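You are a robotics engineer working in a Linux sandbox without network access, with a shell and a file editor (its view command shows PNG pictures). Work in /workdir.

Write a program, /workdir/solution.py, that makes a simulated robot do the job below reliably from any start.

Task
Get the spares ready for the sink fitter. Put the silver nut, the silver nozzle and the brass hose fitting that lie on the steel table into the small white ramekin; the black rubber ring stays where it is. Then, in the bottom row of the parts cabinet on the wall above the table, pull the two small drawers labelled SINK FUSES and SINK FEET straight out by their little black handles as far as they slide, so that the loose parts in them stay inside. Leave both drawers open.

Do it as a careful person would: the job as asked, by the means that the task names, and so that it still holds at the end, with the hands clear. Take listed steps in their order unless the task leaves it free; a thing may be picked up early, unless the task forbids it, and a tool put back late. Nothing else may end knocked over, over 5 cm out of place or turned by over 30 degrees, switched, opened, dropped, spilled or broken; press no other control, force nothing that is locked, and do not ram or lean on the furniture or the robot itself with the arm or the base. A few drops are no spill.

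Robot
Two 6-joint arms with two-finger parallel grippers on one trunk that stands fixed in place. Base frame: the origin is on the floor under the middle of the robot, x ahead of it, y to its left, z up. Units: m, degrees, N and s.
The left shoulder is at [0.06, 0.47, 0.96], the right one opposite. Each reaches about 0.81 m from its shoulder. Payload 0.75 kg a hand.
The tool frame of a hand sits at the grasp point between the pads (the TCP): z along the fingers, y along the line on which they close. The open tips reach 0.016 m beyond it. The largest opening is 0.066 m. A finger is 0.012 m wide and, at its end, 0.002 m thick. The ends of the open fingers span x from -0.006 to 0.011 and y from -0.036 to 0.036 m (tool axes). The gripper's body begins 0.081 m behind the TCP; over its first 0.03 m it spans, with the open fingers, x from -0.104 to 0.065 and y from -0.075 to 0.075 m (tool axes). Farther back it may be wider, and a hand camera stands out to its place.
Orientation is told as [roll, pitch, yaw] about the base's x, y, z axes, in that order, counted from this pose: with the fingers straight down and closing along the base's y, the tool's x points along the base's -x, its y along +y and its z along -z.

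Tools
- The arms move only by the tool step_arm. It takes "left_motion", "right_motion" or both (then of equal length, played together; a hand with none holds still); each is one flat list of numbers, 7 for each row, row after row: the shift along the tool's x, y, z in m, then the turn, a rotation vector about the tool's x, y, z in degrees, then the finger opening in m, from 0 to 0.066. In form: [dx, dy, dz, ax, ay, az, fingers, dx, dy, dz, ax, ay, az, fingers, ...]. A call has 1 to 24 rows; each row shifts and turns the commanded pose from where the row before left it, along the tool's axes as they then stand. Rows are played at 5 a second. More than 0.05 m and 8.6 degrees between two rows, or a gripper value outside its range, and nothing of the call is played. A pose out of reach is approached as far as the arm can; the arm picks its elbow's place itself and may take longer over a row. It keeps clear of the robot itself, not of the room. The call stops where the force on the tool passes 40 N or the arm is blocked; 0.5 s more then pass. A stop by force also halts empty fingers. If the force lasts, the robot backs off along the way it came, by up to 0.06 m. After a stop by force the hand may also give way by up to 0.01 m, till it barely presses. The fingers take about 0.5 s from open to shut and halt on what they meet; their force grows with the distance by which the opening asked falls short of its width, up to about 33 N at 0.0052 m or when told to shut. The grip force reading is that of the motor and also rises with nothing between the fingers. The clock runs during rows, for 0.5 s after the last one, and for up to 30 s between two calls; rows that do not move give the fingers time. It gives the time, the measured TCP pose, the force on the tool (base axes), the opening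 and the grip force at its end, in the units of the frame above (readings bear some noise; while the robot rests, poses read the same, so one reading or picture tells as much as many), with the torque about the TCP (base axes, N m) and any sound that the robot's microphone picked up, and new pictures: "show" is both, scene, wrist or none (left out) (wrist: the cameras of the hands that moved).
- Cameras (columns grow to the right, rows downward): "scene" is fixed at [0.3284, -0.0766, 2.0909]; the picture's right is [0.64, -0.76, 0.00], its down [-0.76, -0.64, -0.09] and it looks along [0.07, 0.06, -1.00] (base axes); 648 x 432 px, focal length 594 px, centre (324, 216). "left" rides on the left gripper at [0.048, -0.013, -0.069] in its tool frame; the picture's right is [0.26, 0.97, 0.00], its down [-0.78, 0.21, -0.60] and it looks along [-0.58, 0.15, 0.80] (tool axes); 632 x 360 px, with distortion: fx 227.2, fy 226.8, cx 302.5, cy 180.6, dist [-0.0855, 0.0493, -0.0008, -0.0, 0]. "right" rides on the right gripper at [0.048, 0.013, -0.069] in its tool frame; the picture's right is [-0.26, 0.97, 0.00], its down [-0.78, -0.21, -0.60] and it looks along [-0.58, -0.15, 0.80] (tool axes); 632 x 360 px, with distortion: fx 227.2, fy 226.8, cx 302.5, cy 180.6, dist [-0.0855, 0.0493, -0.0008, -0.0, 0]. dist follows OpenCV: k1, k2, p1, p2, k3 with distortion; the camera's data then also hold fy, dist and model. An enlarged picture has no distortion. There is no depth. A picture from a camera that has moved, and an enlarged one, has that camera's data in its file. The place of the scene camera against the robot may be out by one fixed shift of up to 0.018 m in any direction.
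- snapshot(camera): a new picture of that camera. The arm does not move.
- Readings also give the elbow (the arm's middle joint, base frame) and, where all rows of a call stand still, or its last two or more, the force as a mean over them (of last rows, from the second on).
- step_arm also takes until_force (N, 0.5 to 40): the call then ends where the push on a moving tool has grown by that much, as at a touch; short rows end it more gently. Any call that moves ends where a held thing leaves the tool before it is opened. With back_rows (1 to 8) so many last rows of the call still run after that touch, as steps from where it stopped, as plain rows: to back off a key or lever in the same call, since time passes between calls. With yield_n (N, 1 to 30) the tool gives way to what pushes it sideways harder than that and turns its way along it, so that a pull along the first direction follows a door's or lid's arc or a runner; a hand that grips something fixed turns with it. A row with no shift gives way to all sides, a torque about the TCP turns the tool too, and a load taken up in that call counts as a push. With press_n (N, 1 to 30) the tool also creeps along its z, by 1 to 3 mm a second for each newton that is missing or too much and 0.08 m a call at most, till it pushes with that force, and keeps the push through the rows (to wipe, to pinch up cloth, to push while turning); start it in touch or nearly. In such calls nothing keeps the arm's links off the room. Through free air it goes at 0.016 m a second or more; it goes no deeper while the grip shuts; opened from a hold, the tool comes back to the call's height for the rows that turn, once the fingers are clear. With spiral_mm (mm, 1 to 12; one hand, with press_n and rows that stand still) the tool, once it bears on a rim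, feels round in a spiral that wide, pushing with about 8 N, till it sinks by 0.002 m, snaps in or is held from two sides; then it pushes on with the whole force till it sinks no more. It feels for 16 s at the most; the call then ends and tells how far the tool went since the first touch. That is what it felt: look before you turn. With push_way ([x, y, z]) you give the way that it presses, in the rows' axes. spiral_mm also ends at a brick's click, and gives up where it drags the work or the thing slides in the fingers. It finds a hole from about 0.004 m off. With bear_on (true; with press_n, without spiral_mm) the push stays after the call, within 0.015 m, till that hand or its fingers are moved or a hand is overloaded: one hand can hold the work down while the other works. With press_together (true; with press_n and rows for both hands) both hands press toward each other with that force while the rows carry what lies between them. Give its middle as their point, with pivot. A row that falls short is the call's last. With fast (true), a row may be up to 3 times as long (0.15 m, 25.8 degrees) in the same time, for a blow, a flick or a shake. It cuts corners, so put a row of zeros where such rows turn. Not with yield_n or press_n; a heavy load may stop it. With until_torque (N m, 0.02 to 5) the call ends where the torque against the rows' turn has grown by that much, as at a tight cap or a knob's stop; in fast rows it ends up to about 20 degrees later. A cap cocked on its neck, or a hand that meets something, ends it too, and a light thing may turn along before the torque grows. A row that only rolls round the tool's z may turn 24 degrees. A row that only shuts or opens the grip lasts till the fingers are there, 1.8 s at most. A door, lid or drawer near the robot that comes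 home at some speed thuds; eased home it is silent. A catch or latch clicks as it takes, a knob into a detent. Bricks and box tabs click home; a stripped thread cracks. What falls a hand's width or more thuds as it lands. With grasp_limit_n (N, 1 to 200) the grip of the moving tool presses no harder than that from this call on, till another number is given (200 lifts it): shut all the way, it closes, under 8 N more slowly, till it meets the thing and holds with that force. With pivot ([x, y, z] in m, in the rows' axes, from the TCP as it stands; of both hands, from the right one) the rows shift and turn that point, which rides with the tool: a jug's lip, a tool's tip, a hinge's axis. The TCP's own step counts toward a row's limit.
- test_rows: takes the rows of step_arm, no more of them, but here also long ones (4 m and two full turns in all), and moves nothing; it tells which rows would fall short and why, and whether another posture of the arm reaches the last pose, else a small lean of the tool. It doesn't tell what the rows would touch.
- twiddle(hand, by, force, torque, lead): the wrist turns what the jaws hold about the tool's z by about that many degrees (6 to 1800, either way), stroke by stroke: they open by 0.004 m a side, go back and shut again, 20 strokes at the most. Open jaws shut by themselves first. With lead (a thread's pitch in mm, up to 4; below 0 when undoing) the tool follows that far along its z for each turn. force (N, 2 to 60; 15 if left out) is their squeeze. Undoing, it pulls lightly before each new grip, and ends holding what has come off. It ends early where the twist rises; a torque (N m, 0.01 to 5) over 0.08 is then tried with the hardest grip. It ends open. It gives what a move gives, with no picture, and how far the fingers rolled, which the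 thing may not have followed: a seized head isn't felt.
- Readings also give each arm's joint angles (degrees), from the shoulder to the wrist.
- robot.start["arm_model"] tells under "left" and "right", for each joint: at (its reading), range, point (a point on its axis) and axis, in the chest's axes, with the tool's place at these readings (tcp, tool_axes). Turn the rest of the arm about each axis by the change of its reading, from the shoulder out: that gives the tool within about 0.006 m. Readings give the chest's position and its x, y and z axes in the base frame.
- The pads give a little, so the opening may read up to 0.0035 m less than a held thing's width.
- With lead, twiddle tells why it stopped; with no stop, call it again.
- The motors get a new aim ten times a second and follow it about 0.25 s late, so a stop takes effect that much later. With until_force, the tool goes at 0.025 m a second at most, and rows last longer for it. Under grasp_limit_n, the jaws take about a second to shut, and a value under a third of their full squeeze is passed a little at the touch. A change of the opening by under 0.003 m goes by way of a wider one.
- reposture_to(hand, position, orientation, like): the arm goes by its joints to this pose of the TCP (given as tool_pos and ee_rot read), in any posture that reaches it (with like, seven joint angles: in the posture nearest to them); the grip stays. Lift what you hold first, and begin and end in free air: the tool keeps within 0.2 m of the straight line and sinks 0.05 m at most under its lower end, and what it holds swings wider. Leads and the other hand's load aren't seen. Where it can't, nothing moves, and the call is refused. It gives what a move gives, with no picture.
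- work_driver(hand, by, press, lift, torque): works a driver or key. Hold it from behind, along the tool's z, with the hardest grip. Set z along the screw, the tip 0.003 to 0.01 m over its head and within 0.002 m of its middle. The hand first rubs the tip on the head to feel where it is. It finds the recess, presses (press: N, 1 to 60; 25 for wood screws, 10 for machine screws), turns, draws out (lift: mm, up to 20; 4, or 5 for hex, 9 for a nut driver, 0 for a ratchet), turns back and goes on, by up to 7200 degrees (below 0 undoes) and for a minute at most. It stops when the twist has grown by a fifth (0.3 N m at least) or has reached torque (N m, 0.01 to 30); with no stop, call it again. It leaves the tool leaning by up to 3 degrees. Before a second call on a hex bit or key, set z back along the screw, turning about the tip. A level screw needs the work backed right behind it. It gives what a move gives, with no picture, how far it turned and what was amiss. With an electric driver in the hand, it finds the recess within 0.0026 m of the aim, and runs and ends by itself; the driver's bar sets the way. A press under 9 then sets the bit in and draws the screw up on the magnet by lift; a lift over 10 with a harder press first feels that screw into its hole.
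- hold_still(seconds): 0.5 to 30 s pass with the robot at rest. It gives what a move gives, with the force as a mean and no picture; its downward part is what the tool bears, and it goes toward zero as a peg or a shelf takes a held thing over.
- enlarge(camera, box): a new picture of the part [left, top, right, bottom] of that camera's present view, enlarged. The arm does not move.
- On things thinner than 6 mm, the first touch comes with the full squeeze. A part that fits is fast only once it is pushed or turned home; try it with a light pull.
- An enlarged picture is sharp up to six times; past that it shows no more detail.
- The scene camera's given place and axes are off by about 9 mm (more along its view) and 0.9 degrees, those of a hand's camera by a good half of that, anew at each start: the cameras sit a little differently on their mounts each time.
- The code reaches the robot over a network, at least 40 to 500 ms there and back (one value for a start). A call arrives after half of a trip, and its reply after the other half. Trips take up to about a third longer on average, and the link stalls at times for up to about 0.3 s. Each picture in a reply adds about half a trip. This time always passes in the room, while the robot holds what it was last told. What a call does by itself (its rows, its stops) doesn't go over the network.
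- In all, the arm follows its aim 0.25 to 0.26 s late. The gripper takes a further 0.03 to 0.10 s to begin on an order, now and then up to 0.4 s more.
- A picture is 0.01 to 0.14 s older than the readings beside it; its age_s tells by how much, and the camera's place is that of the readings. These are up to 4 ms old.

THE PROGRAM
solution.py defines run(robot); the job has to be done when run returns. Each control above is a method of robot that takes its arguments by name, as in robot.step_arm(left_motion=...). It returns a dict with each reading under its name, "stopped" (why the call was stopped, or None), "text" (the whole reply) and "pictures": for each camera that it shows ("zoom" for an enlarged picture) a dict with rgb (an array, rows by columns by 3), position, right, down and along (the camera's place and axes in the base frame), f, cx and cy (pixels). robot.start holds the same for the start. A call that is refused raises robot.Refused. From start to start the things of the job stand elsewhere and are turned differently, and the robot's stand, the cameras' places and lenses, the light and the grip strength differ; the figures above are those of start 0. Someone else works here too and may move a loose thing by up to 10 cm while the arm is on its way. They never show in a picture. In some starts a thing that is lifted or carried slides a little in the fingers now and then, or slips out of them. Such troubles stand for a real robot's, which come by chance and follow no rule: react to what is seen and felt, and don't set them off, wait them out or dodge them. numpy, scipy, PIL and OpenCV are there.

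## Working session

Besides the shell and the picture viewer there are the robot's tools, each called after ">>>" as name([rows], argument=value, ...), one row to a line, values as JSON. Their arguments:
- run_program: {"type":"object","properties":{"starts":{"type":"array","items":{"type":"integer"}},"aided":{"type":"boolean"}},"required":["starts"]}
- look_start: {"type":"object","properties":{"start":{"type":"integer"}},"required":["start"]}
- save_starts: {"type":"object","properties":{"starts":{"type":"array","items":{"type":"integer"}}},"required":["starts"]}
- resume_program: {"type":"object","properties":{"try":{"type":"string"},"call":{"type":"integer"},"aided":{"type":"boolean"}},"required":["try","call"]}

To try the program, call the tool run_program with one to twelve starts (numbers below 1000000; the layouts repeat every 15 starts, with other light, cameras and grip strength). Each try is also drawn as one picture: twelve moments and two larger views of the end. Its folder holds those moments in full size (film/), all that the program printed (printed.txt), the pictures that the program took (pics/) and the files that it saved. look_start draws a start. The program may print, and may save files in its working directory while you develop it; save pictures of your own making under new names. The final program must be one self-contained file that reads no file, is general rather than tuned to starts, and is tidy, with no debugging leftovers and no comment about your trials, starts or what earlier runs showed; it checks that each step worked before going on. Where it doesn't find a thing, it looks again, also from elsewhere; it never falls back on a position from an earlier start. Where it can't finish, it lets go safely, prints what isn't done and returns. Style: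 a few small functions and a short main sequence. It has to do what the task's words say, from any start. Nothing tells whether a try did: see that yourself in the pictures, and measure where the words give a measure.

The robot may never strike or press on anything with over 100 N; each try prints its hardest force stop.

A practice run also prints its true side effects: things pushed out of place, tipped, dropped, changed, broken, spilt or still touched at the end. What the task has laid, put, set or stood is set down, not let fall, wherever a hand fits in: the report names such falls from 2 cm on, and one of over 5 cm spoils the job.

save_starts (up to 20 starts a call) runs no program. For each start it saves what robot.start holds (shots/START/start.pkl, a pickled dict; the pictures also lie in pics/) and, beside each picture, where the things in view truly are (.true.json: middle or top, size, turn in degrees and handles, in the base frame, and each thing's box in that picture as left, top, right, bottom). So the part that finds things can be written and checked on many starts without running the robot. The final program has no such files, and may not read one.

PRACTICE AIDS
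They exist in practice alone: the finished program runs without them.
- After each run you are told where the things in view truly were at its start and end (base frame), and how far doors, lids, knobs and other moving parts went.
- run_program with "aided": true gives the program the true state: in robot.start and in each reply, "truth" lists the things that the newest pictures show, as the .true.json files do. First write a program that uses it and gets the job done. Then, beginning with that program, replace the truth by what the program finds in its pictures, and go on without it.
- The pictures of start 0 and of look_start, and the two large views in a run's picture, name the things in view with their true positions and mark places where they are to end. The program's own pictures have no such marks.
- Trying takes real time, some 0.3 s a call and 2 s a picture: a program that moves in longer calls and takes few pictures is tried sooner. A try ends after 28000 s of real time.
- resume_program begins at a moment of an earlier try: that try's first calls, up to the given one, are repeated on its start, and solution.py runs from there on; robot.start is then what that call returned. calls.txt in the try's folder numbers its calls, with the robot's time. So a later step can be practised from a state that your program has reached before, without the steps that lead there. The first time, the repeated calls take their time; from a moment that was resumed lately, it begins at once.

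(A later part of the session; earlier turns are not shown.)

View /tmp/m.png

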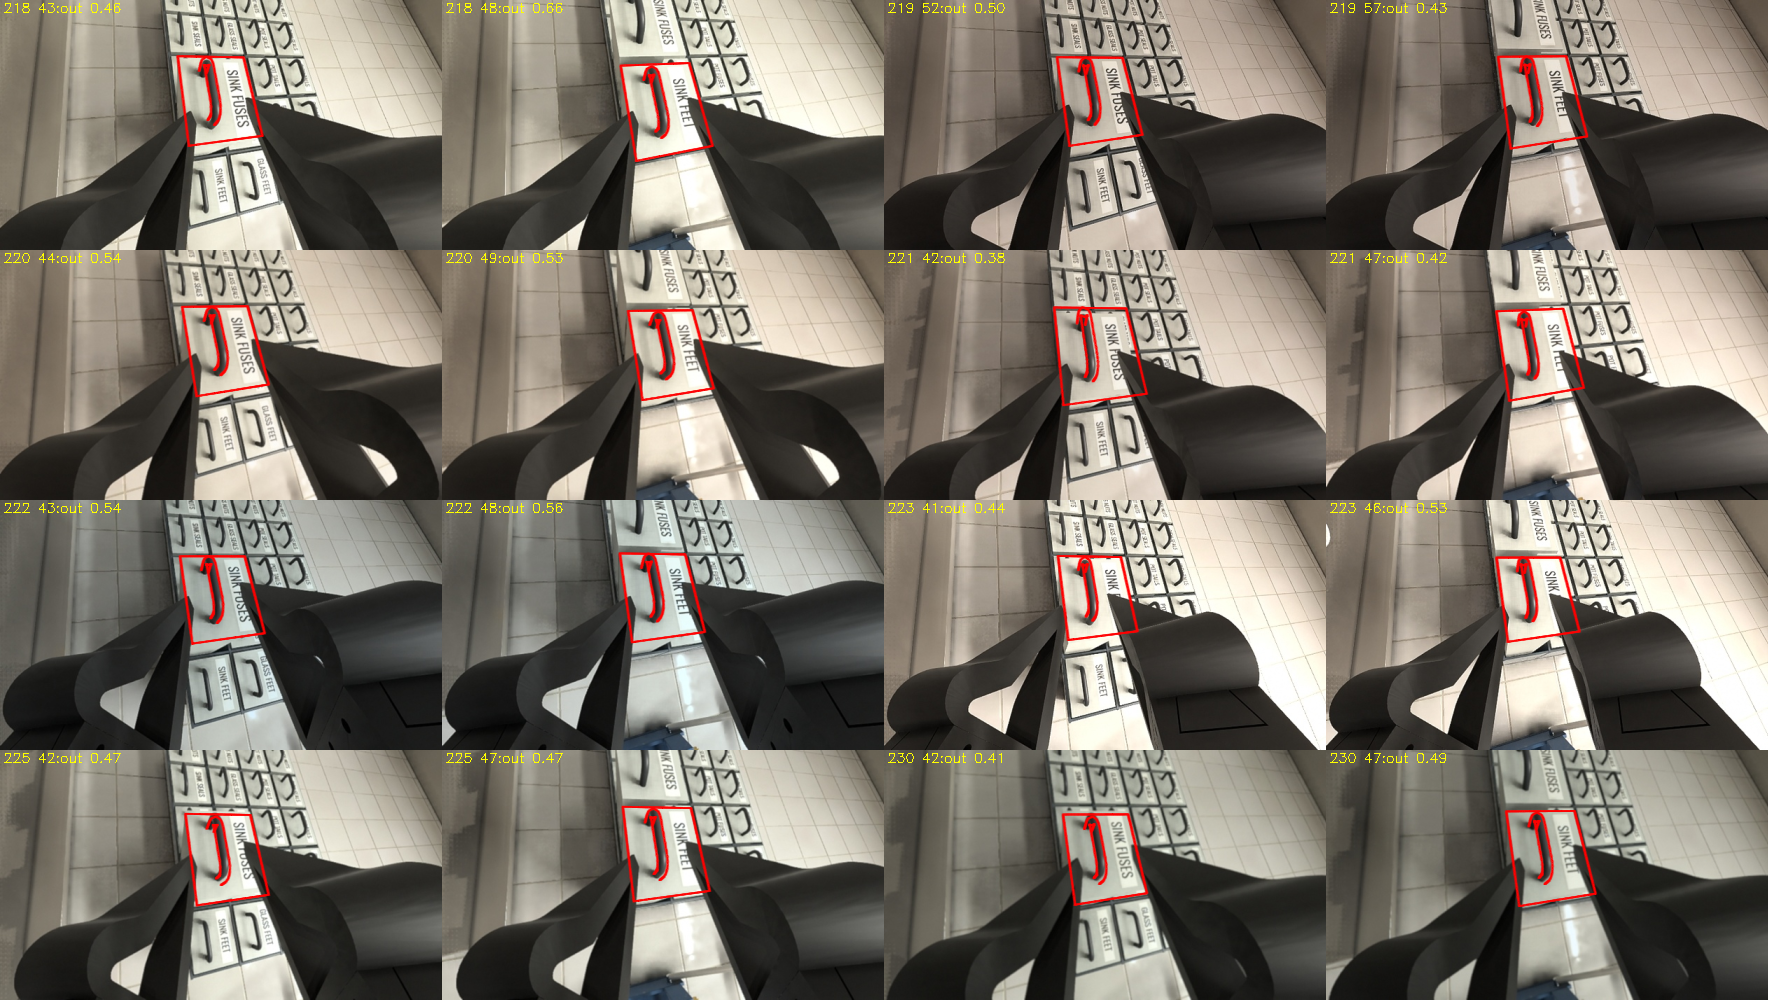

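```bash
cd /workdir/dev; ls -la; wc -l p*.py; cat build.sh; cat p1_model.py
```

```text
total 256
drwxr-xr-x 3 agent agent  4096 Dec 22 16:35 .
drwxr-xr-x 7 agent agent  4096 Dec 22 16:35 ..
-rwxr-xr-x 1 agent agent   181 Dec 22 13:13 build.sh
-rw-r--r-- 1 agent agent  2085 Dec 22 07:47 common.py
-rw-r--r-- 1 agent agent   270 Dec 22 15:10 ed.py
-rw-r--r-- 1 agent agent  2314 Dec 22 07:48 lib0.py
-rw-r--r-- 1 agent agent   637 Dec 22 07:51 mont.py
drwxr-xr-x 7 agent agent  4096 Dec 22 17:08 old
-rw-r--r-- 1 agent agent   923 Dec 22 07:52 ov.py
-rw-r--r-- 1 agent agent  6681 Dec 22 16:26 p1_model.py
-rw-r--r-- 1 agent agent 22008 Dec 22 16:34 p2_sight.py
-rw-r--r-- 1 agent agent 12309 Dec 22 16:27 p3_arm.py
-rw-r--r-- 1 agent agent 22042 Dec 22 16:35 p4_job.py
-rw-r--r-- 1 agent agent  1074 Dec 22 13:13 show.py
-rw-r--r-- 1 agent agent   643 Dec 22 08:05 showlog.py
-rw-r--r-- 1 agent agent  2730 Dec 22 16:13 t_bias.py
-rw-r--r-- 1 agent agent  1597 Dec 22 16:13 t_bias2.py
-rw-r--r-- 1 agent agent   910 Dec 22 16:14 t_bias3.py
-rw-r--r-- 1 agent agent  1805 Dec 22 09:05 t_cab.py
-rw-r--r-- 1 agent agent  1532 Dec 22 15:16 t_cab2.py
-rw-r--r-- 1 agent agent  1912 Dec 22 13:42 t_dims.py
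-rw-r--r-- 1 agent agent  2904 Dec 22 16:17 t_dims2.py
-rw-r--r-- 1 agent agent  2612 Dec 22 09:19 t_edge.py
-rw-r--r-- 1 agent agent  1605 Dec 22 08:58 t_fing.py
-rw-r--r-- 1 agent agent  3407 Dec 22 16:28 t_flow.py
-rw-r--r-- 1 agent agent  1948 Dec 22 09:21 t_label.py
-rw-r--r-- 1 agent agent  2150 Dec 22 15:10 t_plan.py
-rw-r--r-- 1 agent agent  1015 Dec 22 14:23 t_plate.py
-rw-r--r-- 1 agent agent  1284 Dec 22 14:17 t_ram.py
-rw-r--r-- 1 agent agent  1757 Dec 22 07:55 t_reach.py
-rw-r--r-- 1 agent agent   604 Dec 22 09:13 t_room.py
-rw-r--r-- 1 agent agent   860 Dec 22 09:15 t_surv.py
-rw-r--r-- 1 agent agent  1151 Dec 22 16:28 t_surv2.py
-rw-r--r-- 1 agent agent   957 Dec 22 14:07 t_sysid.py
-rw-r--r-- 1 agent agent  1494 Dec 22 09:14 t_tab.py
-rw-r--r-- 1 agent agent  1434 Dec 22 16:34 t_track.py
-rwxr-xr-x 1 agent agent   336 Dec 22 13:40 tr.sh
-rw-r--r-- 1 agent agent  2016 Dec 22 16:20 vis.py
-rw-r--r-- 1 agent agent  2546 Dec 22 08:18 x_base.py
-rw-r--r-- 1 agent agent  2302 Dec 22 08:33 x_data.py
-rw-r--r-- 1 agent agent  1868 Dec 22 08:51 x_flip.py
-rw-r--r-- 1 agent agent  2059 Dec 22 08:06 x_fric.py
-rw-r--r-- 1 agent agent  2809 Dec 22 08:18 x_job.py
-rw-r--r-- 1 agent agent  8775 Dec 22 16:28 x_log.py
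-rw-r--r-- 1 agent agent   451 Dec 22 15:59 x_peek.py
-rw-r--r-- 1 agent agent  1834 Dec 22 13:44 x_sysid.py
-rw-r--r-- 1 agent agent  6606 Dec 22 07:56 x_truth.py
  162 p1_model.py
  385 p2_sight.py
  232 p3_arm.py
  491 p4_job.py
 1270 total
#!/bin/bash
cd /workdir/dev; cat p1_model.py p2_sight.py p3_arm.py p4_job.py "$@" > ../solution.py; python3 -m py_compile ../solution.py && rm -rf ../__pycache__; wc ../solution.py
"""Put three spares into the ramekin, then pull two labelled drawers fully open.

Every place comes from the pictures: known shapes are fitted to their edges, first
with the scene camera and then, close up, with the camera of the working hand.
The constants are the shapes of the robot, the furniture and the parts, in metres.
"""
import itertools
from collections import namedtuple

import cv2
import numpy as np
from scipy.optimize import least_squares
from scipy.spatial.transform import Rotation

PARTS = ("nut", "nozzle", "hose fitting")
LABELS = ("SINK FUSES", "SINK FEET")

# The robot.
SHOULDER = {"left": np.array([0.06, 0.47, 0.96]), "right": np.array([0.06, -0.47, 0.96])}
UPPER_ARM, FOREARM, HAND = 0.3059, 0.3, 0.1997
JOINT_LOW = np.radians([-170, -88, 15, -85, -100, -168])
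JOINT_HIGH = np.radians([170, 80, 163, 85, 122, 168])
USUAL_ERROR = np.r_[np.radians([1.5, 1.5, 1.5, 4, 2.5, 2.5]), 0.012, 0.012, 0.006]    # of six joints and three axes
PLATE = np.array([[-0.24, -0.61, 0.0], [0.18, 0.61, 0.835]])
OTHER_ARM = {"left": np.array([[0, -0.65, 0], [0.26, -0.13, 1.35]]), "right": np.array([[0, 0.13, 0], [0.26, 0.65, 1.35]])}
OPEN = 0.066
FINGER_CORNER = np.array([0.008, 0, 0.016])

# The furniture, in the room frame: its origin is on the floor under the handle of the
# cabinet's bottom right drawer, x runs left along the wall and y out of the wall.
TABLE = np.array([[-0.087, -0.165], [0.61, 0.199]])
TABLE_Z, FLOOR_Z = 0.88, 0.885    # its top, and the ramekin's floor
HANDLE_Z, COLUMN, ROW, FRONT, TRAVEL = 1.228, 0.105, 0.085, -0.026, 0.13
CABINET = np.array([[-0.056, -0.19, 1.19], [0.581, FRONT, 1.54]])
FURNITURE = np.array([
    CABINET,
    [[-0.035, -0.19, 1.22], [0.56, 0.004, 1.49]],     # its handles
    [[-1.5, -0.6, 0.0], [1.5, -0.19, 2.5]],           # wall
    [[-0.087, -0.19, 0.0], [0.61, -0.175, 0.96]],     # splashback
    [[-0.35, -0.19, 1.02], [-0.245, -0.065, 1.7]],    # can crusher
    [[-0.39, -0.19, 1.15], [-0.24, -0.06, 1.7]],      # its head
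    [[0.385, 0.43, 0.0], [1.2, 1.5, 0.92]],           # side counter
    [[0.46, 0.45, 0.0], [1.2, 1.5, 1.03]],            # what stands on it
    [[0.6, 0.43, 0.0], [1.2, 1.5, 1.2]],
])
UP = np.array([0.0, 0, 1])


class Trouble(Exception):
    """A step did not work out."""


# ---------------------------------------------------------------- geometry

def rot(axes, angles):
    return Rotation.from_euler(axes, angles, degrees=True).as_matrix()


def frame(place, turn=np.eye(3)):
    """One pose or an array of poses, as 4 x 4 matrices."""
    pose = np.zeros((*np.broadcast_shapes(np.shape(place)[:-1], turn.shape[:-2]), 4, 4))
    pose[..., :3, :3], pose[..., :3, 3], pose[..., 3, 3] = turn, place, 1
    return pose


def apply(pose, points):
    return np.asarray(points) @ np.swapaxes(pose[..., :3, :3], -1, -2) + pose[..., :3, 3]


def length(v):
    return np.linalg.norm(v, axis=-1)


def unit(v):
    return v / np.maximum(length(v), 1e-12)[..., None]


def between(start, end, shares):
    """Poses along the straight way from one pose to another."""
    shares = np.reshape(shares, (-1, 1))
    turn = Rotation.from_matrix(end[:3, :3] @ start[:3, :3].T).as_rotvec()
    return frame(start[:3, 3] + shares * (end - start)[:3, 3],
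                 Rotation.from_rotvec(shares * turn).as_matrix() @ start[:3, :3])


def degrees_apart(a, b):
    return Rotation.from_matrix(a[:3, :3] @ b[:3, :3].T).magnitude() * 180 / np.pi


def upright(pose):
    return pose[2, 2] > 0.9


def levelling(pose):
    """The least turn that brings a pose's z axis upright."""
    return Rotation.align_vectors([UP], [pose[:3, 2]])[0].as_matrix()


def standing(pose):
    """A pose's turn, set level if it is about upright."""
    return levelling(pose) @ pose[:3, :3] if upright(pose) else pose[:3, :3]


def pitch_of(poses):
    """How steeply the fingers point down, in radians."""
    return np.arcsin(-poses[..., 2, 2])


def pointing(heading, pitch):
    """Tool axes with level jaws and the fingers `pitch` degrees below the horizon."""
    return rot("ZY", np.stack(np.broadcast_arrays(heading, 90 + pitch), -1))


def forward(side, q):
    """Elbow places and tool poses for joint angles."""
    upper = Rotation.from_euler("ZY", q[..., :2])
    fore = upper * Rotation.from_rotvec(q[..., 2:3] * [0, 1, 0])
    tool = (fore * Rotation.from_euler("ZYZ", q[..., 3:])).as_matrix()
    elbow = SHOULDER[side] + upper.apply(UPPER_ARM * UP)
    return elbow, frame(elbow + fore.apply(FOREARM * UP) + HAND * tool[..., 2], tool)


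def inverse(side, pose):
    """Joint angles for tool poses; the elbow comes out straight where they are too far."""
    x, y, z = (pose[..., :3, 3] - HAND * pose[..., :3, 2] - SHOULDER[side]).T
    bend = np.arccos(np.clip((x * x + y * y + z * z - UPPER_ARM ** 2 - FOREARM ** 2) / (2 * UPPER_ARM * FOREARM), -1, 1))
    lean = np.arctan2(np.hypot(x, y), z) - np.arctan2(FOREARM * np.sin(bend), UPPER_ARM + FOREARM * np.cos(bend))
    fore = Rotation.from_euler("ZY", np.stack([np.arctan2(y, x), lean + bend], -1))
    m = (fore.inv().as_matrix() @ pose[..., :3, :3]).T
    way = np.copysign(1, m[2, 0])
    return np.stack([np.arctan2(y, x), lean, bend, np.arctan2(way * m[2, 1], way * m[2, 0]),
                     way * np.arccos(np.clip(m[2, 2], -1, 1)), np.arctan2(way * m[1, 2], -way * m[0, 2])], -1)


def reachable(q):
    return np.all((q > JOINT_LOW) & (q < JOINT_HIGH), -1) & (abs(q[..., 4]) > 0.15)


def gripper_balls(opening):
    """Balls (x, y, z, radius) in the tool frame that stand for the gripper."""
    balls = [[x, side * (opening / 2 + thick), 0.016 - back, 0] for back in np.linspace(0, 0.06, 16)
             for x in (0.008 + 0.28 * back, -0.003 - 0.36 * back) for thick in (0, 0.002 + 0.42 * back) for side in (-1, 1)]
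    balls += [[x, y, -0.09, 0.018] for x in (-0.01, 0.01) for y in np.linspace(-0.062, 0.062, 7)]
    balls += [[0.052, y, -0.08, 0.014] for y in (-0.013, 0.013)]
    balls += [[-0.098, 0, -0.11, 0.03], [-0.065, 0, -0.12, 0.025]]
    return np.array(balls + [[0, 0, z, 0.038] for z in (-0.125, -0.16, -0.2)])


def spread_out(poses, points):
    """The same points, carried by each of an array of poses."""
    return points @ poses[:, :3, :3].transpose(0, 2, 1) + poses[:, None, :3, 3]


def box_gap(points, box):
    beyond = np.maximum(box[0] - points, points - box[1])
    return length(np.maximum(beyond, 0)) + np.minimum(beyond.max(-1), 0)


def tube_gap(points, place, inner, outer, top):
    """Distance to an upright tube that stands on the table."""
    section = np.stack([length(points[..., :2] - place[:2]), points[..., 2]], -1)
    return box_gap(section, np.array([[inner, 0], [outer, top]]))
```

```bash
cd /workdir/dev; cat p3_arm.py
```

```text
# ---------------------------------------------------------------- moving

def hand_balls(opening, load):
    if not load:
        return gripper_balls(opening)
    hull = apply(load[1], SHAPES[load[0]].hull[::3])
    return np.r_[gripper_balls(opening), np.c_[hull, np.zeros(len(hull))]]


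class Arm:
    """One arm. Its goals are true tool poses; it learns from its camera how far its readings are off them."""

    def __init__(self, side, world):
        self.side, self.world, self.robot = side, world, world.robot
        self.read(self.robot.start)
        self.aim, self.grip = self.reading, OPEN
        self.sag, self.slack = np.zeros(6), np.zeros(6)
        self.offsets, self.shift, self.bearings = np.zeros(6), np.zeros(3), []
        self.lens = View(self.robot.start["pictures"][side], np.linalg.inv(self.reading))
        self.mount = NO_FIT
        self.load = None    # the name of the part in the hand and its pose in the tool frame

    def order(self, control, **arguments):
        """Call a control of the robot and take in its readings."""
        try:
            reply = getattr(self.robot, control)(**arguments)
        except self.robot.Refused as refusal:
            raise Trouble(f"{control} was refused: {refusal}")
        self.read(reply)
        return reply

    def read(self, reply):
        turn = rot("xyz", reply[self.side + "_ee_rot"]) @ np.diag([-1.0, 1, -1])
        self.reading, self.width = frame(reply[self.side + "_tool_pos"], turn), reply[self.side + "_grip_width"]

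    def true(self, q):
        """Where the elbow and the tool truly are when the joints read so."""
        elbow, tool = forward(self.side, q + self.offsets)
        return elbow + self.shift, frame(self.shift) @ tool

    @property
    def angles(self):
        return inverse(self.side, self.reading)

    @property
    def pose(self):
        return self.true(self.angles)[1]

    def joints(self, poses):
        return inverse(self.side, frame(-self.shift) @ poses) - self.offsets

    def take_bearing(self, seen, known, turns):
        """Take note that what the hand sees at one pose lies at another, and fit its errors to all such notes.

        `turns` tells about which of the three axes the sighting shows a turn. The newest place is met exactly.
        """
        weights = np.r_[np.full(3, 1 / 0.0025), np.divide(turns, np.radians(1.5))]
        self.bearings.append((self.angles, np.linalg.inv(self.pose) @ seen, known, weights))
        q, in_hand, known, weights = map(np.array, zip(*self.bearings))

        def misses(errors):
            seen = frame(errors[6:]) @ forward(self.side, q + errors[:6])[1] @ in_hand
            return np.c_[(seen - known)[:, :3, 3], Rotation.from_matrix((seen @ np.linalg.inv(known))[:, :3, :3]).as_rotvec()]

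        errors = USUAL_ERROR * least_squares(lambda x: np.r_[(weights * misses(USUAL_ERROR * x)).ravel(), x], np.zeros(9), loss="soft_l1").x
        self.offsets, self.shift = errors[:6], errors[6:] - misses(errors)[-1, :3]

    def clearance(self, q, opening, skip=()):
        """Least gap, for each row of joint angles, between the arm with its load and all else."""
        balls, (elbow, tool) = hand_balls(opening, self.load), self.true(q)
        links = [np.linspace(elbow, end, 8, axis=1) for end in (apply(tool, -HAND * UP), (elbow + SHOULDER[self.side]) / 2)]
        points = np.concatenate([spread_out(tool, balls[:, :3]), *links], 1)
        gaps = np.minimum(self.world.gaps(points, skip), box_gap(points, OTHER_ARM[self.side]))
        return (gaps - np.r_[balls[:, 3], np.full(16, 0.045)]).min(1)

    def play(self, poses):
        """Send the commanded pose through these poses. False if the arm stopped on the way."""
        steps = [self.aim]
        for pose in poses:
            parts = int(max(length((pose - steps[-1])[:3, 3]) / 0.045, degrees_apart(pose, steps[-1]) / 8)) + 1
            steps += list(between(steps[-1], pose, np.arange(1, parts + 1) / parts))
        for first in range(1, len(steps), 24):
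            rows, aim = [], self.aim
            for pose in steps[first:first + 24]:
                step, aim = np.linalg.inv(aim) @ pose, pose
                rows += [*step[:3, 3], *Rotation.from_matrix(step[:3, :3]).as_rotvec(degrees=True), self.grip]
            reply = self.order("step_arm", **{self.side + "_motion": [float(v) for v in rows]})
            stopped = reply["stopped"] or "short" in reply["text"]
            self.aim, self.slack = (self.reading, -self.sag) if stopped else (aim, self.slack)
            if self.load and self.width < 0.004:
                name, self.load = self.load[0], None
                raise Trouble(f"the {name} slipped out of the fingers")
            if stopped:
                return False
        return True

    def follow(self, path, pace):
        """Go along a path of joint angles, the command leading by the joints' sag and friction."""
        reach = length((self.reading[:3, 3] - SHOULDER[self.side])[:2])
        band = np.radians([0.13, 0.45 + 1.05 * reach, 0.3, 0.1, 0.17, 0.05])
        self.sag = np.clip(inverse(self.side, self.aim) - self.angles - self.slack, -0.045, 0.045)
        strides = np.maximum(length(np.diff(forward(self.side, path)[1][:, :3, 3], axis=0)) / pace,
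                             abs(np.diff(path, axis=0)).max(1) / (3.5 * pace))
        way = np.r_[0, np.cumsum(strides + 1e-6)]
        t = np.linspace(0, 1, int(1.2 * way[-1]) + 3)
        q = np.stack([np.interp((t + t * t * (3 - 2 * t)) / 2 * way[-1], way, joint) for joint in path.T], 1)
        commands = []
        for k in range(len(q)):
            ahead = np.clip((q[min(k + 3, len(q) - 1)] - q[k]) / np.radians(0.15), -1, 1) ** 3
            self.slack = self.slack + ahead * band - abs(ahead) * self.slack
            commands.append(q[k] + self.sag + self.slack)
        commands = np.array(commands)
        commands[:, 2] = np.maximum(commands[:, 2], 0.15)
        return self.play(forward(self.side, commands)[1])

    def glide(self, goal, pace=0.012):
        """Go straight to a pose."""
        path = self.joints(between(self.pose, goal, np.linspace(0, 1, 9)))
        if path[:, 2].min() < 0.15 or np.ptp(np.sign(path[:, 4])):
            raise Trouble(f"out of the {self.side} arm's reach")
        return self.follow(path, pace)

    def settle(self, goal, within, pace=0.012):
        """Glide to a pose until the readings agree with it. True if they came to."""
        for _ in range(4):
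            askew = degrees_apart(goal, self.pose) > 2
            if length((goal - self.pose)[:3, 3]) < within and not askew:
                break
            self.glide(goal if askew else frame(goal[:3, 3], self.pose[:3, :3]), pace)
        return length((goal - self.pose)[:3, 3]) < within + 0.002

    def relax(self):
        """Stop pressing on whatever the hand touches."""
        self.slack = np.zeros(6)
        self.play([forward(self.side, self.angles + self.sag)[1]])

    def lower(self, goal):
        """Sink to a pose, or onto what is in the way."""
        self.glide(frame(0.008 * UP) @ goal, 0.008)
        height, before = (self.pose - goal)[2, 3], np.inf
        while 0.003 < height < before - 0.002:
            self.glide(frame(max(height - 0.008, 0) * UP) @ goal, 0.008)
            height, before = (self.pose - goal)[2, 3], height
        self.relax()

    def fingers(self, opening):
        self.grip = float(np.clip(opening, 0, OPEN))
        self.play([self.aim] * 3)

    def back_off(self):
        """If the arm is close to something, shift the hand the way that gains the most room."""
        if self.clearance(self.angles[None], self.grip)[0] < 0.005:
            steps = 0.01 * unit(np.mgrid[-1:2, -1:2, -1:2].reshape(3, -1).T)
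            paths = [self.joints(frame(count * steps) @ self.pose) for count in range(1, 6)]
            room = sum(np.where(reachable(q), self.clearance(q, self.grip), -1) for q in paths)
            self.glide(frame(5 * steps[room.argmax()]) @ self.pose)

    def detour(self, end):
        """A path of joint angles to `end`: the direct one if it is clear, else a short one by way of a third posture."""
        start, random, plans = self.angles, np.random.default_rng(0), []
        first, last = self.clearance(np.array([start, end]), self.grip)
        for spread in np.linspace(0, 0.4, 200):
            via = (start + end) / 2 + spread * random.normal(size=6)
            if spread and (not reachable(via) or via[4] * end[4] < 0 or via[2] < min(start[2], end[2])):
                continue
            path = np.r_[np.linspace(start, via, 16), np.linspace(via, end, 16)[1:]]
            way = np.r_[0, np.cumsum(length(np.diff(self.true(path)[1][:, :3, 3], axis=0)))]
            gaps, wanted = self.clearance(path, self.grip), np.minimum(first + 0.1 * way, last + 0.1 * (way[-1] - way))
            tight, touch = (np.minimum(wanted, 0.025) - gaps).max(), min(first, last, 0) - gaps.min()
            if touch < 0.01:
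                plans.append((tight + 5 * max(touch, 0) + 0.05 * way[-1] + 0.005 * spread, path))
            if not spread and tight < 0.002:
                break
        if not plans:
            raise Trouble(f"no clear way for the {self.side} arm")
        return min(plans, key=lambda plan: plan[0])[1]

    def travel(self, goal):
        """Go through free air to a pose."""
        end = self.joints(goal)
        if not reachable(end):
            raise Trouble(f"out of the {self.side} arm's reach")
        if end[4] * self.angles[4] < 0:
            self.flip_wrist(np.sign(end[4]))
        for _ in range(4):
            if self.follow(self.detour(end), 0.022 if self.load else 0.035) or length((goal - self.pose)[:3, 3]) < 0.02:
                return
        raise Trouble(f"the {self.side} arm keeps being stopped")

    def folded(self, lean, bend, wrist):
        """Joint angles that hold the hand over the robot's own plate, clear of the room."""
        return np.radians([-70 if self.side == "left" else 70, lean, bend, 0, wrist, 0])

    def flip_wrist(self, way):
        """Bend the wrist through straight to its other side: down for the table, up for the drawers."""
        self.travel(self.true(self.folded(-10, 102, -30 * way))[1])
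        goal = forward(self.side, self.folded(-10, 102, 30 * way))[1]
        turn = Rotation.from_matrix(goal[:3, :3] @ np.diag([-1.0, 1, -1])).as_euler("xyz", degrees=True)
        like = [70, -21, 0, 113, 0, 30 * way, 0]
        self.order("reposture_to", hand=self.side, position=goal[:3, 3].tolist(), orientation=turn.tolist(), like=like)
        self.aim = goal
        if degrees_apart(goal, self.reading) > 10:
            self.aim = self.reading
            raise Trouble(f"the {self.side} wrist did not come round")

    def rest(self):
        goal = self.true(self.folded(-16, 107, 74))[1]
        if length((goal - self.pose)[:3, 3]) > 0.04:
            self.back_off()
            self.travel(goal)

    def look(self, point, radius):
        """The hand camera's view of a ball round a point."""
        point, size = apply(np.linalg.inv(self.pose), point), self.lens.size
        half = size / 2 * np.clip(2 * radius * self.lens.f / length(point - self.lens.eye) / size[1], 0.25, 1)
        middle = np.clip(self.lens.project(apply(self.mount.pose, point)), half, size - half)
        box = [int(v) for v in (*middle - half, *middle + half)]
        picture = self.robot.enlarge(camera=self.side, box=box)["pictures"]["zoom"]
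        self.reading = View(picture).pose @ np.linalg.inv(self.lens.pose)
        return View(picture, self.pose @ np.linalg.inv(self.reading @ self.mount.pose))

    def calibrate(self):
        """Learn from the fingertips how the camera sits on the hand, unless that is well known."""
        if self.mount.score < 0.9 and not self.load:
            view = self.look(apply(self.pose, 0.01 * UP), 0.04)
            shape, pose = fingertips(self.width), self.pose
            pose = view.fit(shape, pose, view.leeway(pose[:3, 3], 0.016, 0.02), 0.0003, 0.0012, 60000).pose
            fit = view.fit(shape, pose, view.leeway(pose[:3, 3], 0.002, 0.004), 0.0003, 0.0003)
            if fit.score > max(self.mount.score, 0.5):
                self.mount = fit._replace(pose=self.mount.pose @ np.linalg.inv(self.pose) @ fit.pose)
```

```bash
cd /workdir/dev; sed -n 1,420p p4_job.py
```

```text
# ---------------------------------------------------------------- the parts

GRIP_HEIGHT = {"nut": 0.0105, "nozzle": 0.0165, "hose fitting": 0.027}
JAWS = 0.046
RIM = TABLE_Z + SHAPES["ramekin"].height
GRAIN = {**dict.fromkeys(PARTS, 0.0003), "ramekin": 0.0006}


def find(arm, name, place, reach):
    """The best fit of a thing, however it may lie, that the hand camera shows within reach of a place."""
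    shape, grain, fits = SHAPES[name], GRAIN[name], [NO_FIT]
    view = arm.look(place, shape.height + reach)
    tilt = min(250 * reach, 10)
    leeway = np.diag([reach, reach, min(reach, 0.025), *np.radians([tilt, tilt, 13])])
    for way in ("upright", "fallen") if name in PARTS else ("upright",):
        guesses = [shape.resting(place, turn) for turn in shape.turns(way)]
        tries = int(1.5e6 * reach / len(guesses) ** 0.5)
        for fit in best_of((view.fit(shape, pose, leeway, grain, 4 * grain, tries) for pose in guesses), 6):
            fit = view.fit(shape, fit.pose, view.leeway(fit.pose[:3, 3], 0.003, 0.008, 4, 13), grain, grain)
            whole = view.shows(apply(fit.pose, shape.hull)).mean() > 0.75
            if whole and arm.world.off_table(fit.pose[:3, 3]) < 0.02 and right_colour(view, name, fit.pose):
                fits.append(fit)
        if best_of(fits)[0].score > 0.45 and upright(arm.world.things.get(name, np.eye(4))):
            break
    return best_of(fits)[0]


def track(arm, name, pose, reach, tilt):
    """The fit of a thing close to where the hand expects it."""
    shape, grain = SHAPES[name], GRAIN[name]
    view = arm.look(apply(pose, shape.middle), shape.height + reach)
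    leeway = np.diag([reach, reach, reach, *np.radians([tilt, tilt, 13])])
    return view.fit(shape, pose, leeway, grain, 3 * grain, 20000, 20, toll=0.04)


def steer_by(arm, name, fit):
    """Learn from a fit of a thing on the table how far off the hand truly is."""
    shape, place = SHAPES[name], arm.world.middle(name)
    arm.world.things[name] = known = shape.resting(place, standing(fit.pose))
    arm.take_bearing(fit.pose @ frame(shape.middle), known @ frame(shape.middle), np.multiply([1, 1, 0], upright(known)))


def close_in(arm, name, goal, within, reach):
    """Go to a pose beside a thing. True if the picture agrees that the hand is there."""
    arm.settle(goal, within)
    fit = track(arm, name, arm.world.things[name], reach, 3)
    if fit.score < 0.27:
        raise Trouble(f"lost sight of the {name}")
    steer_by(arm, name, fit)
    return length((goal - arm.pose)[:3, 3]) < within + 0.0005


def hand_turns(arm, place):
    """The ways in which a hand might point at a place."""
    x, y, _ = place - SHOULDER[arm.side]
    headings, pitches = np.meshgrid(np.degrees(np.arctan2(y, x)) + np.arange(-60, 61, 10), np.arange(25, 90, 5))
    return pointing(headings.ravel(), pitches.ravel())


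def ease(arm, poses, opening, skip=()):
    """How well an arm can take each pose: with room about it, a bent elbow and an untwisted wrist."""
    q = arm.joints(poses)
    value, able = np.full(len(q), -np.inf), reachable(q) & (q[:, 4] > 0.2)
    if able.any():
        q, gap = q[able], arm.clearance(q[able], opening, skip)
        comfort = 3 * np.minimum(q[:, 2], 0.6) - 0.2 * abs(q[:, 3]) - 0.15 * abs(q[:, 5])
        value[able] = np.where(gap > 0.001, 150 * np.minimum(gap, 0.005) + comfort, -np.inf)
    return value


def ramekin_pitch(arm):
    """The steepest pitch at which an arm reaches into the ramekin with ease."""
    place = arm.world.middle("ramekin") if "ramekin" in arm.world.things else arm.world.room[:3, 3] + TABLE_Z * UP
    turns = hand_turns(arm, place)
    value = ease(arm, frame(place + 0.01 * turns[:, :, 2] * [1, 1, 0], turns), 0.02, skip=SHAPES) - 0.5 * turns[:, 2, 2]
    return pitch_of(turns[value.argmax()])


def plan_grip(arm, name, pose):
    """The worth of an arm's best grip on a part that lies so, and the tool's pose for it."""
    place = apply(pose, SHAPES[name].middle)
    turns = hand_turns(arm, place)
    corner = [*place[:2], TABLE_Z + (GRIP_HEIGHT[name] if upright(pose) else 0.003)]
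    grips = frame(corner + 0.002 * np.cross(turns[:, :, 1], UP), turns) @ frame(-FINGER_CORNER)
    ways = [grips, grips @ frame(-0.03 * UP), grips @ frame(-0.06 * UP), frame(0.04 * UP) @ grips]
    value = np.min([ease(arm, way, JAWS, [name]) for way in ways], 0)
    value -= abs(pitch_of(turns) - np.clip(ramekin_pitch(arm), 0.6, 1.2))
    if not upright(pose):
        along = abs(turns[:, :, 1] @ pose[:3, 2])
        value -= 4 * np.minimum(along, np.arccos(along) + 0.3)
    return value.max(), grips[value.argmax()]


def plan_look(arm, place, tried=()):
    """The worth and the pose of a steep look at a place, past the fingers, and from elsewhere than before."""
    side = arm.lens.eye[1]
    spots = np.array([[0, 5 * side, 0.1], [0.02, -7 * side, 0.1]])
    poses = (frame(place, hand_turns(arm, place))[:, None] @ frame(-spots)).reshape(-1, 4, 4)
    value = np.minimum(ease(arm, poses, arm.grip), ease(arm, frame(-0.015 * UP) @ poses, arm.grip))
    value -= 2 * abs(pitch_of(poses) - 1.15) + sum(3 * (length((poses - pose)[:, :3, 3]) < 0.06) for pose in tried)
    if arm.load:
        value -= 20 * np.maximum(arm.world.off_table(poses[:, :3, 3]), -0.08)
    return value.max(), poses[value.argmax()]


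def face(arm, name):
    """Go to where the hand camera sees a thing, and sees it where the scene camera does."""
    world, reach, tried = arm.world, 0.02 if arm.bearings else 0.04, []
    for _ in range(3):
        place = world.middle(name)
        worth, pose = plan_look(arm, place, tried)
        if worth == -np.inf:
            raise Trouble(f"the {arm.side} arm has no view of the {name}")
        arm.travel(pose)
        arm.calibrate()
        near = find(arm, name, place, reach)
        if near.score > 0.5 or near.score > max(0.3, find(arm, name, place, 0.06).score - 0.08):
            return steer_by(arm, name, near)
        arm.rest()
        seen = world.survey([thing for thing in SHAPES if not arm.load or thing != arm.load[0]])
        if name not in seen:
            world.things.pop(name)
        if name not in world.things:
            break
        if length(world.middle(name) - place) < 0.008:
            reach, tried = 0.05, tried + [pose]
    raise Trouble(f"the {name} is no longer where it was")


def pick_up(arm, name):
    world, shape = arm.world, SHAPES[name]
    arm.fingers(JAWS)
    face(arm, name)
    worth, grip = plan_grip(arm, name, world.things[name])
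    if worth == -np.inf:
        raise Trouble(f"the {arm.side} arm has no grip on the {name}")
    arm.travel(grip @ frame(-0.06 * UP))
    close_in(arm, name, grip @ frame(-0.06 * UP), 0.008, 0.016)
    close_in(arm, name, grip @ frame(-0.025 * UP), 0.004, 0.008)
    any(close_in(arm, name, grip, 0.0015, 0.004) for _ in range(4))
    held = np.linalg.inv(arm.pose) @ world.things[name]
    arm.fingers(0)
    if arm.width < 0.007:
        arm.fingers(JAWS)
        raise Trouble(f"the fingers missed the {name}")
    arm.load = name, frame([0, -apply(held, shape.middle)[1], 0]) @ held
    del world.things[name]
    world.stowed.pop(name, None)
    arm.glide(frame(0.04 * UP) @ arm.pose)


def check_load(arm):
    """See whether the part has slid in the fingers."""
    name, held = arm.load
    fit = track(arm, name, arm.pose @ held, 0.01, 25)
    if fit.score > 0.33:
        arm.load = name, np.linalg.inv(arm.pose) @ fit.pose


def holding_over(load, places, turns, level):
    """Tool poses that hold a load's middle over these places, with its lowest point on a level."""
    name, held = load
    places = places - turns @ apply(held, SHAPES[name].middle)
    places[..., 2] = level - (turns[..., 2, :] @ apply(held, SHAPES[name].hull).T).min(-1)
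    return frame(places, turns)


def free_slots(world, name):
    """Places in the ramekin and their worth for a part: clear of the others, and leaving room for the next."""
    radius, grid = SHAPES[name].radius, np.mgrid[-0.024:0.025:0.004, -0.024:0.025:0.004, 0:1].reshape(3, -1).T
    grid = grid[length(grid) < 0.034 - radius]
    gaps = np.full(len(grid), 0.02)
    for place, inner, outer, _ in world.tubes(skip=["ramekin"]):
        gaps = np.minimum(gaps, length((world.middle("ramekin") + grid - place)[:, :2]) - outer)
    spare = np.minimum(gaps, length(grid - grid[:, None]) - radius).max(1) * (len(world.stowed) < len(PARTS) - 1)
    return world.middle("ramekin") + grid, 150 * (np.minimum(gaps - radius - 0.005, 0) + spare - spare.max())


def rise_to_clear(world, poses, balls):
    """By how much each pose has to be raised till the balls that it carries are clear of all things."""
    points, margins, rise = spread_out(poses, balls[:, :3]), balls[:, 3] + 0.002, np.zeros(len(poses))
    for place, inner, outer, top in world.tubes():
        out = length(points[..., :2] - place[:2])
        over = (out > inner - margins) & (out < outer + margins)
        rise = np.maximum(rise, (over * (top + margins - points[..., 2])).max(1))
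    return rise


def plan_release(arm, load, width):
    """The worth and the pose of the best hold for letting go of a load: low in the ramekin, and upright."""
    (name, held), balls, plans = load, hand_balls(width + 0.006, load), []
    slots, worth = free_slots(arm.world, name)
    for turn in hand_turns(arm, arm.world.middle("ramekin")):
        poses = holding_over(load, slots, turn, FLOOR_Z + 0.001)
        falls = rise_to_clear(arm.world, poses, balls)
        value = worth - 90 * falls - min(np.arccos(np.clip(turn[2] @ held[:3, 2], -1, 1)), 0.8) ** 2
        plans += [(value[k], frame(falls[k] * UP) @ poses[k]) for k in np.argsort(-value)[:4]]
    value, poses = map(np.array, zip(*plans))
    value += np.minimum(ease(arm, poses, width, SHAPES), ease(arm, frame(0.05 * UP) @ poses, width, SHAPES))
    return value.max(), poses[value.argmax()]


def release_pose(arm):
    worth, pose = plan_release(arm, arm.load, arm.width)
    if worth == -np.inf:
        raise Trouble(f"the {arm.side} arm can't reach into the ramekin")
    return pose


def over_rim(arm, pose, gap):
    """A release pose, raised till the load hangs so far over the rim, and drawn in from the ramekin's wall."""
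    place = 0.3 * arm.world.middle("ramekin") + 0.7 * apply(pose @ arm.load[1], SHAPES[arm.load[0]].middle)
    return holding_over(arm.load, place, pose[:3, :3], RIM + gap)


def let_go(arm):
    """Open the fingers a little and lift them clear."""
    (name, held), arm.load = arm.load, None
    arm.world.note(name, arm.pose @ held)
    arm.fingers(arm.width + 0.009)
    arm.glide(frame(0.06 * UP) @ arm.pose, 0.008)


def put_in_ramekin(arm):
    """Lower the load into the ramekin and let go; if it is held up on the way, look again and try again."""
    for short in (0.01, 0.01, 0.02):
        face(arm, "ramekin")
        for _ in range(2):
            check_load(arm)
            goal = release_pose(arm)
            arm.travel(over_rim(arm, goal, 0.012))
            close_in(arm, "ramekin", over_rim(arm, goal, 0.012), 0.005, 0.01)
        arm.lower(goal)
        if (arm.pose - goal)[2, 3] < short:
            return let_go(arm)
        arm.glide(over_rim(arm, arm.pose, 0.012))
    raise Trouble(f"the {arm.load[0]} doesn't go into the ramekin")


def set_down(arm):
    """Set the load on the table, straight below."""
    name, held = arm.load
    arm.lower(holding_over(arm.load, apply(arm.pose @ held, SHAPES[name].middle), arm.pose[:3, :3], TABLE_Z - 0.004))
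    let_go(arm)


def put_on_table(arm, origin, taker):
    """Set the load down on a free place near its origin, where the taker has a good grip on it."""
    world, (name, _) = arm.world, arm.load
    arm.glide(frame(0.04 * UP) @ arm.pose)
    check_load(arm)
    held = arm.load[1]
    turns = hand_turns(arm, origin)
    tilts = np.arccos(np.clip(turns[:, 2] @ held[:3, 2], -1, 1))
    best = -np.inf, None
    for place in world.places(0.03, 0.05):
        if world.gaps(place[None] + 0.04 * UP)[0] > 0.035:
            poses = holding_over(arm.load, place, turns, TABLE_Z)
            value = np.minimum(ease(arm, poses, JAWS), ease(arm, frame(0.04 * UP) @ poses, JAWS)) - 4 * tilts
            if value.max() > -np.inf:
                pose = poses[value.argmax()]
                worth = value.max() - 3 * length(place - origin) + plan_grip(taker, name, pose @ held)[0]
                best = max(best, (worth, pose), key=lambda plan: plan[0])
    if best[1] is None:
        raise Trouble(f"no place for the {name}")
    arm.travel(frame(0.04 * UP) @ best[1])
    set_down(arm)


def scout(arms, name):
    """Look for a thing with the hand cameras, first where the scene camera can't see."""
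    world = arms[0].world
    for place in sorted(world.places(0.1, 0.05), key=world.in_sight):
        plans = {arm: plan_look(arm, place) for arm in arms}
        other, arm = sorted(arms, key=lambda arm: plans[arm][0])
        if plans[arm][0] > -np.inf:
            other.rest()
            arm.travel(plans[arm][1])
            arm.calibrate()
            fit = find(arm, name, place, 0.06)
            if fit.score > 0.42:
                return world.note(name, fit.pose)
    raise Trouble(f"the {name} is nowhere to be seen")


def fetch(arms, name):
    """Take a part to the ramekin or, if no arm reaches both, to where the other arm can fetch it."""
    world = arms[0].world
    for thing in ("ramekin", name):
        if thing not in world.things:
            scout(arms, thing)
    if name not in world.things:
        return
    origin, pose = world.middle(name), world.things[name]
    grips = {arm: plan_grip(arm, name, pose) for arm in arms}
    releases = {arm: plan_release(arm, (name, np.linalg.inv(grips[arm][1]) @ pose), 0.014)[0] for arm in arms}
    relay = max(releases.values()) - 2
    worths = {arm: grips[arm][0] + max(releases[arm], relay) for arm in arms}
    other, arm = sorted(arms, key=worths.get)
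    if worths[arm] == -np.inf:
        raise Trouble(f"the {name} or the ramekin is out of reach")
    other.rest()
    pick_up(arm, name)
    try:
        if releases[arm] > relay:
            put_in_ramekin(arm)
    finally:
        if arm.load:
            put_on_table(arm, origin, max(arms, key=releases.get))


def stand_clear(arms):
    """Let go of whatever is held, and bring both arms to rest."""
    for arm in arms:
        if arm.load:
            set_down(arm)
        arm.rest()


def stow_parts(arms):
    """Fetch parts till the scene camera shows all of them in the ramekin."""
    world, tries = arms[0].world, dict.fromkeys(PARTS, 5)
    while True:
        stand_clear(arms)
        world.survey()
        name = next((name for name in world.left_out() if tries[name]), None)
        if not name:
            return
        tries[name] -= 1
        attempt(fetch, arms, name)


# ---------------------------------------------------------------- the drawers

SWING = 110    # degrees that the hand turns for each metre of pull, which keeps the elbow bent


def handle_grip(world, column, back=0.0, out=0.0):
    """The tool's pose for a handle, from below and from the right; or that pose drawn back and out from the wall."""
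    pulled = world.pulled.get(column, 0)
    turn = rot("XZX", [-25, 35 + SWING * pulled, 90])
    return world.room @ frame(handle_place(column, 0, pulled + out), turn) @ frame([-0.003, 0, -0.006 - back])


def fronts_in_view(world, view, column):
    """The shape of the shut drawers that a view shows, from a column on to the left."""
    places = [handle_place(near, row) for near in range(6)[column:column + 3] for row in range(4) if row or near not in world.pulled]
    shown = [place for place, point in zip(places, apply(world.room, places)) if view.shows(point) and not world.hidden(point, view.eye)]
    return drawer_fronts(shown or places, 0.004)


def sight_cabinet(arm, column, reach, tilt):
    """Learn where the hand truly is from the shut drawers that its camera has in view."""
    world = arm.world
    handle = apply(world.room, handle_place(column))
    view = arm.look(handle, 0.3)
    shape, turns = fronts_in_view(world, view, column), np.radians(tilt) * np.eye(3)
    lever = view.outline(shape, world.room)[0].mean(0) - arm.pose[:3, 3]
    leeway = np.block([[reach * np.eye(3), 0 * turns], [np.cross(turns, lever), turns]])
    fit = view.fit(shape, world.room, leeway, 0.001, 0.004, int(4e6 * reach), 25)
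    fit = view.fit(shape, fit.pose, view.leeway(handle, 0.006, 0.01, 3, 3), 0.0006, 0.0015)
    if fit.score < 0.38:
        raise Trouble("the drawer fronts were not made out")
    handle = frame(handle_place(column, 0, world.pulled.get(column, 0)))
    arm.take_bearing(fit.pose @ handle, world.room @ handle, [1, 1, 1])


def find_corner(arm, out):
    """Get the hand's bearing at the cabinet. The drawers look alike, but none lies right of its corner or below it."""
    world = arm.world
    arm.travel(handle_grip(world, 0, 0.06, out))
    arm.calibrate()
    sight_cabinet(arm, 0, 0.075, 14)
    for cell in ((-1, 0), (0, -1)):
        place = apply(world.room, handle_place(*cell))
        view = arm.look(place, 0.3)
        if view.fit(drawer_fronts([handle_place(*cell)], 0.002), world.room, view.leeway(place, 0.004, 0.004), 0.0006, 0.001).score > 0.4:
            arm.bearings.pop()
            arm.take_bearing(world.room @ frame(handle_place(*cell)), world.room @ frame(handle_place(0)), [1, 1, 1])
    return True


def read_label(arm, column, back):
    """The wanted label that a drawer bears, if any, read from so far back."""
    world = arm.world
    arm.travel(handle_grip(world, column, back, 0.05))
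    sight_cabinet(arm, column, 0.03, 6)
    view = arm.look(apply(world.room, handle_place(column, 0.35, FRONT)), 0.06)
    misfit, label = min((label_misfit(view, world.room, handle_place(column), label), label) for label in LABELS)
    return label if misfit < 0.36 else None


def find_drawers(arm):
    """Go along the bottom row, as far as the arm reaches, till the wanted labels are found. Gives their columns."""
    columns = {}
    arm.fingers(OPEN)
    for out, back in ((0.1, 0.06), (0.13, 0.1), (0.08, 0.03)):
        if len(columns) < len(LABELS) and attempt(find_corner, arm, out):
            for column in range(6):
                if len(columns) < len(LABELS) and reachable(arm.joints(handle_grip(arm.world, column, back, 0.05))):
                    columns[attempt(read_label, arm, column, back)] = column
                    columns.pop(None, None)
    return columns


def grip_handle(arm, column):
    world = arm.world
    arm.travel(handle_grip(world, column, 0.06, 0.05))
    sight_cabinet(arm, column, 0.025, 5)
    for back, out, within in ((0.03, 0.01, 0.004), (0, 0, 0.003)):
        arm.settle(handle_grip(world, column, back, out), within)
        sight_cabinet(arm, column, 0.012, 3)
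    arm.settle(handle_grip(world, column), 0.002)
    arm.fingers(0)
    if arm.width < 0.003:
        raise Trouble("the fingers missed the handle")
```

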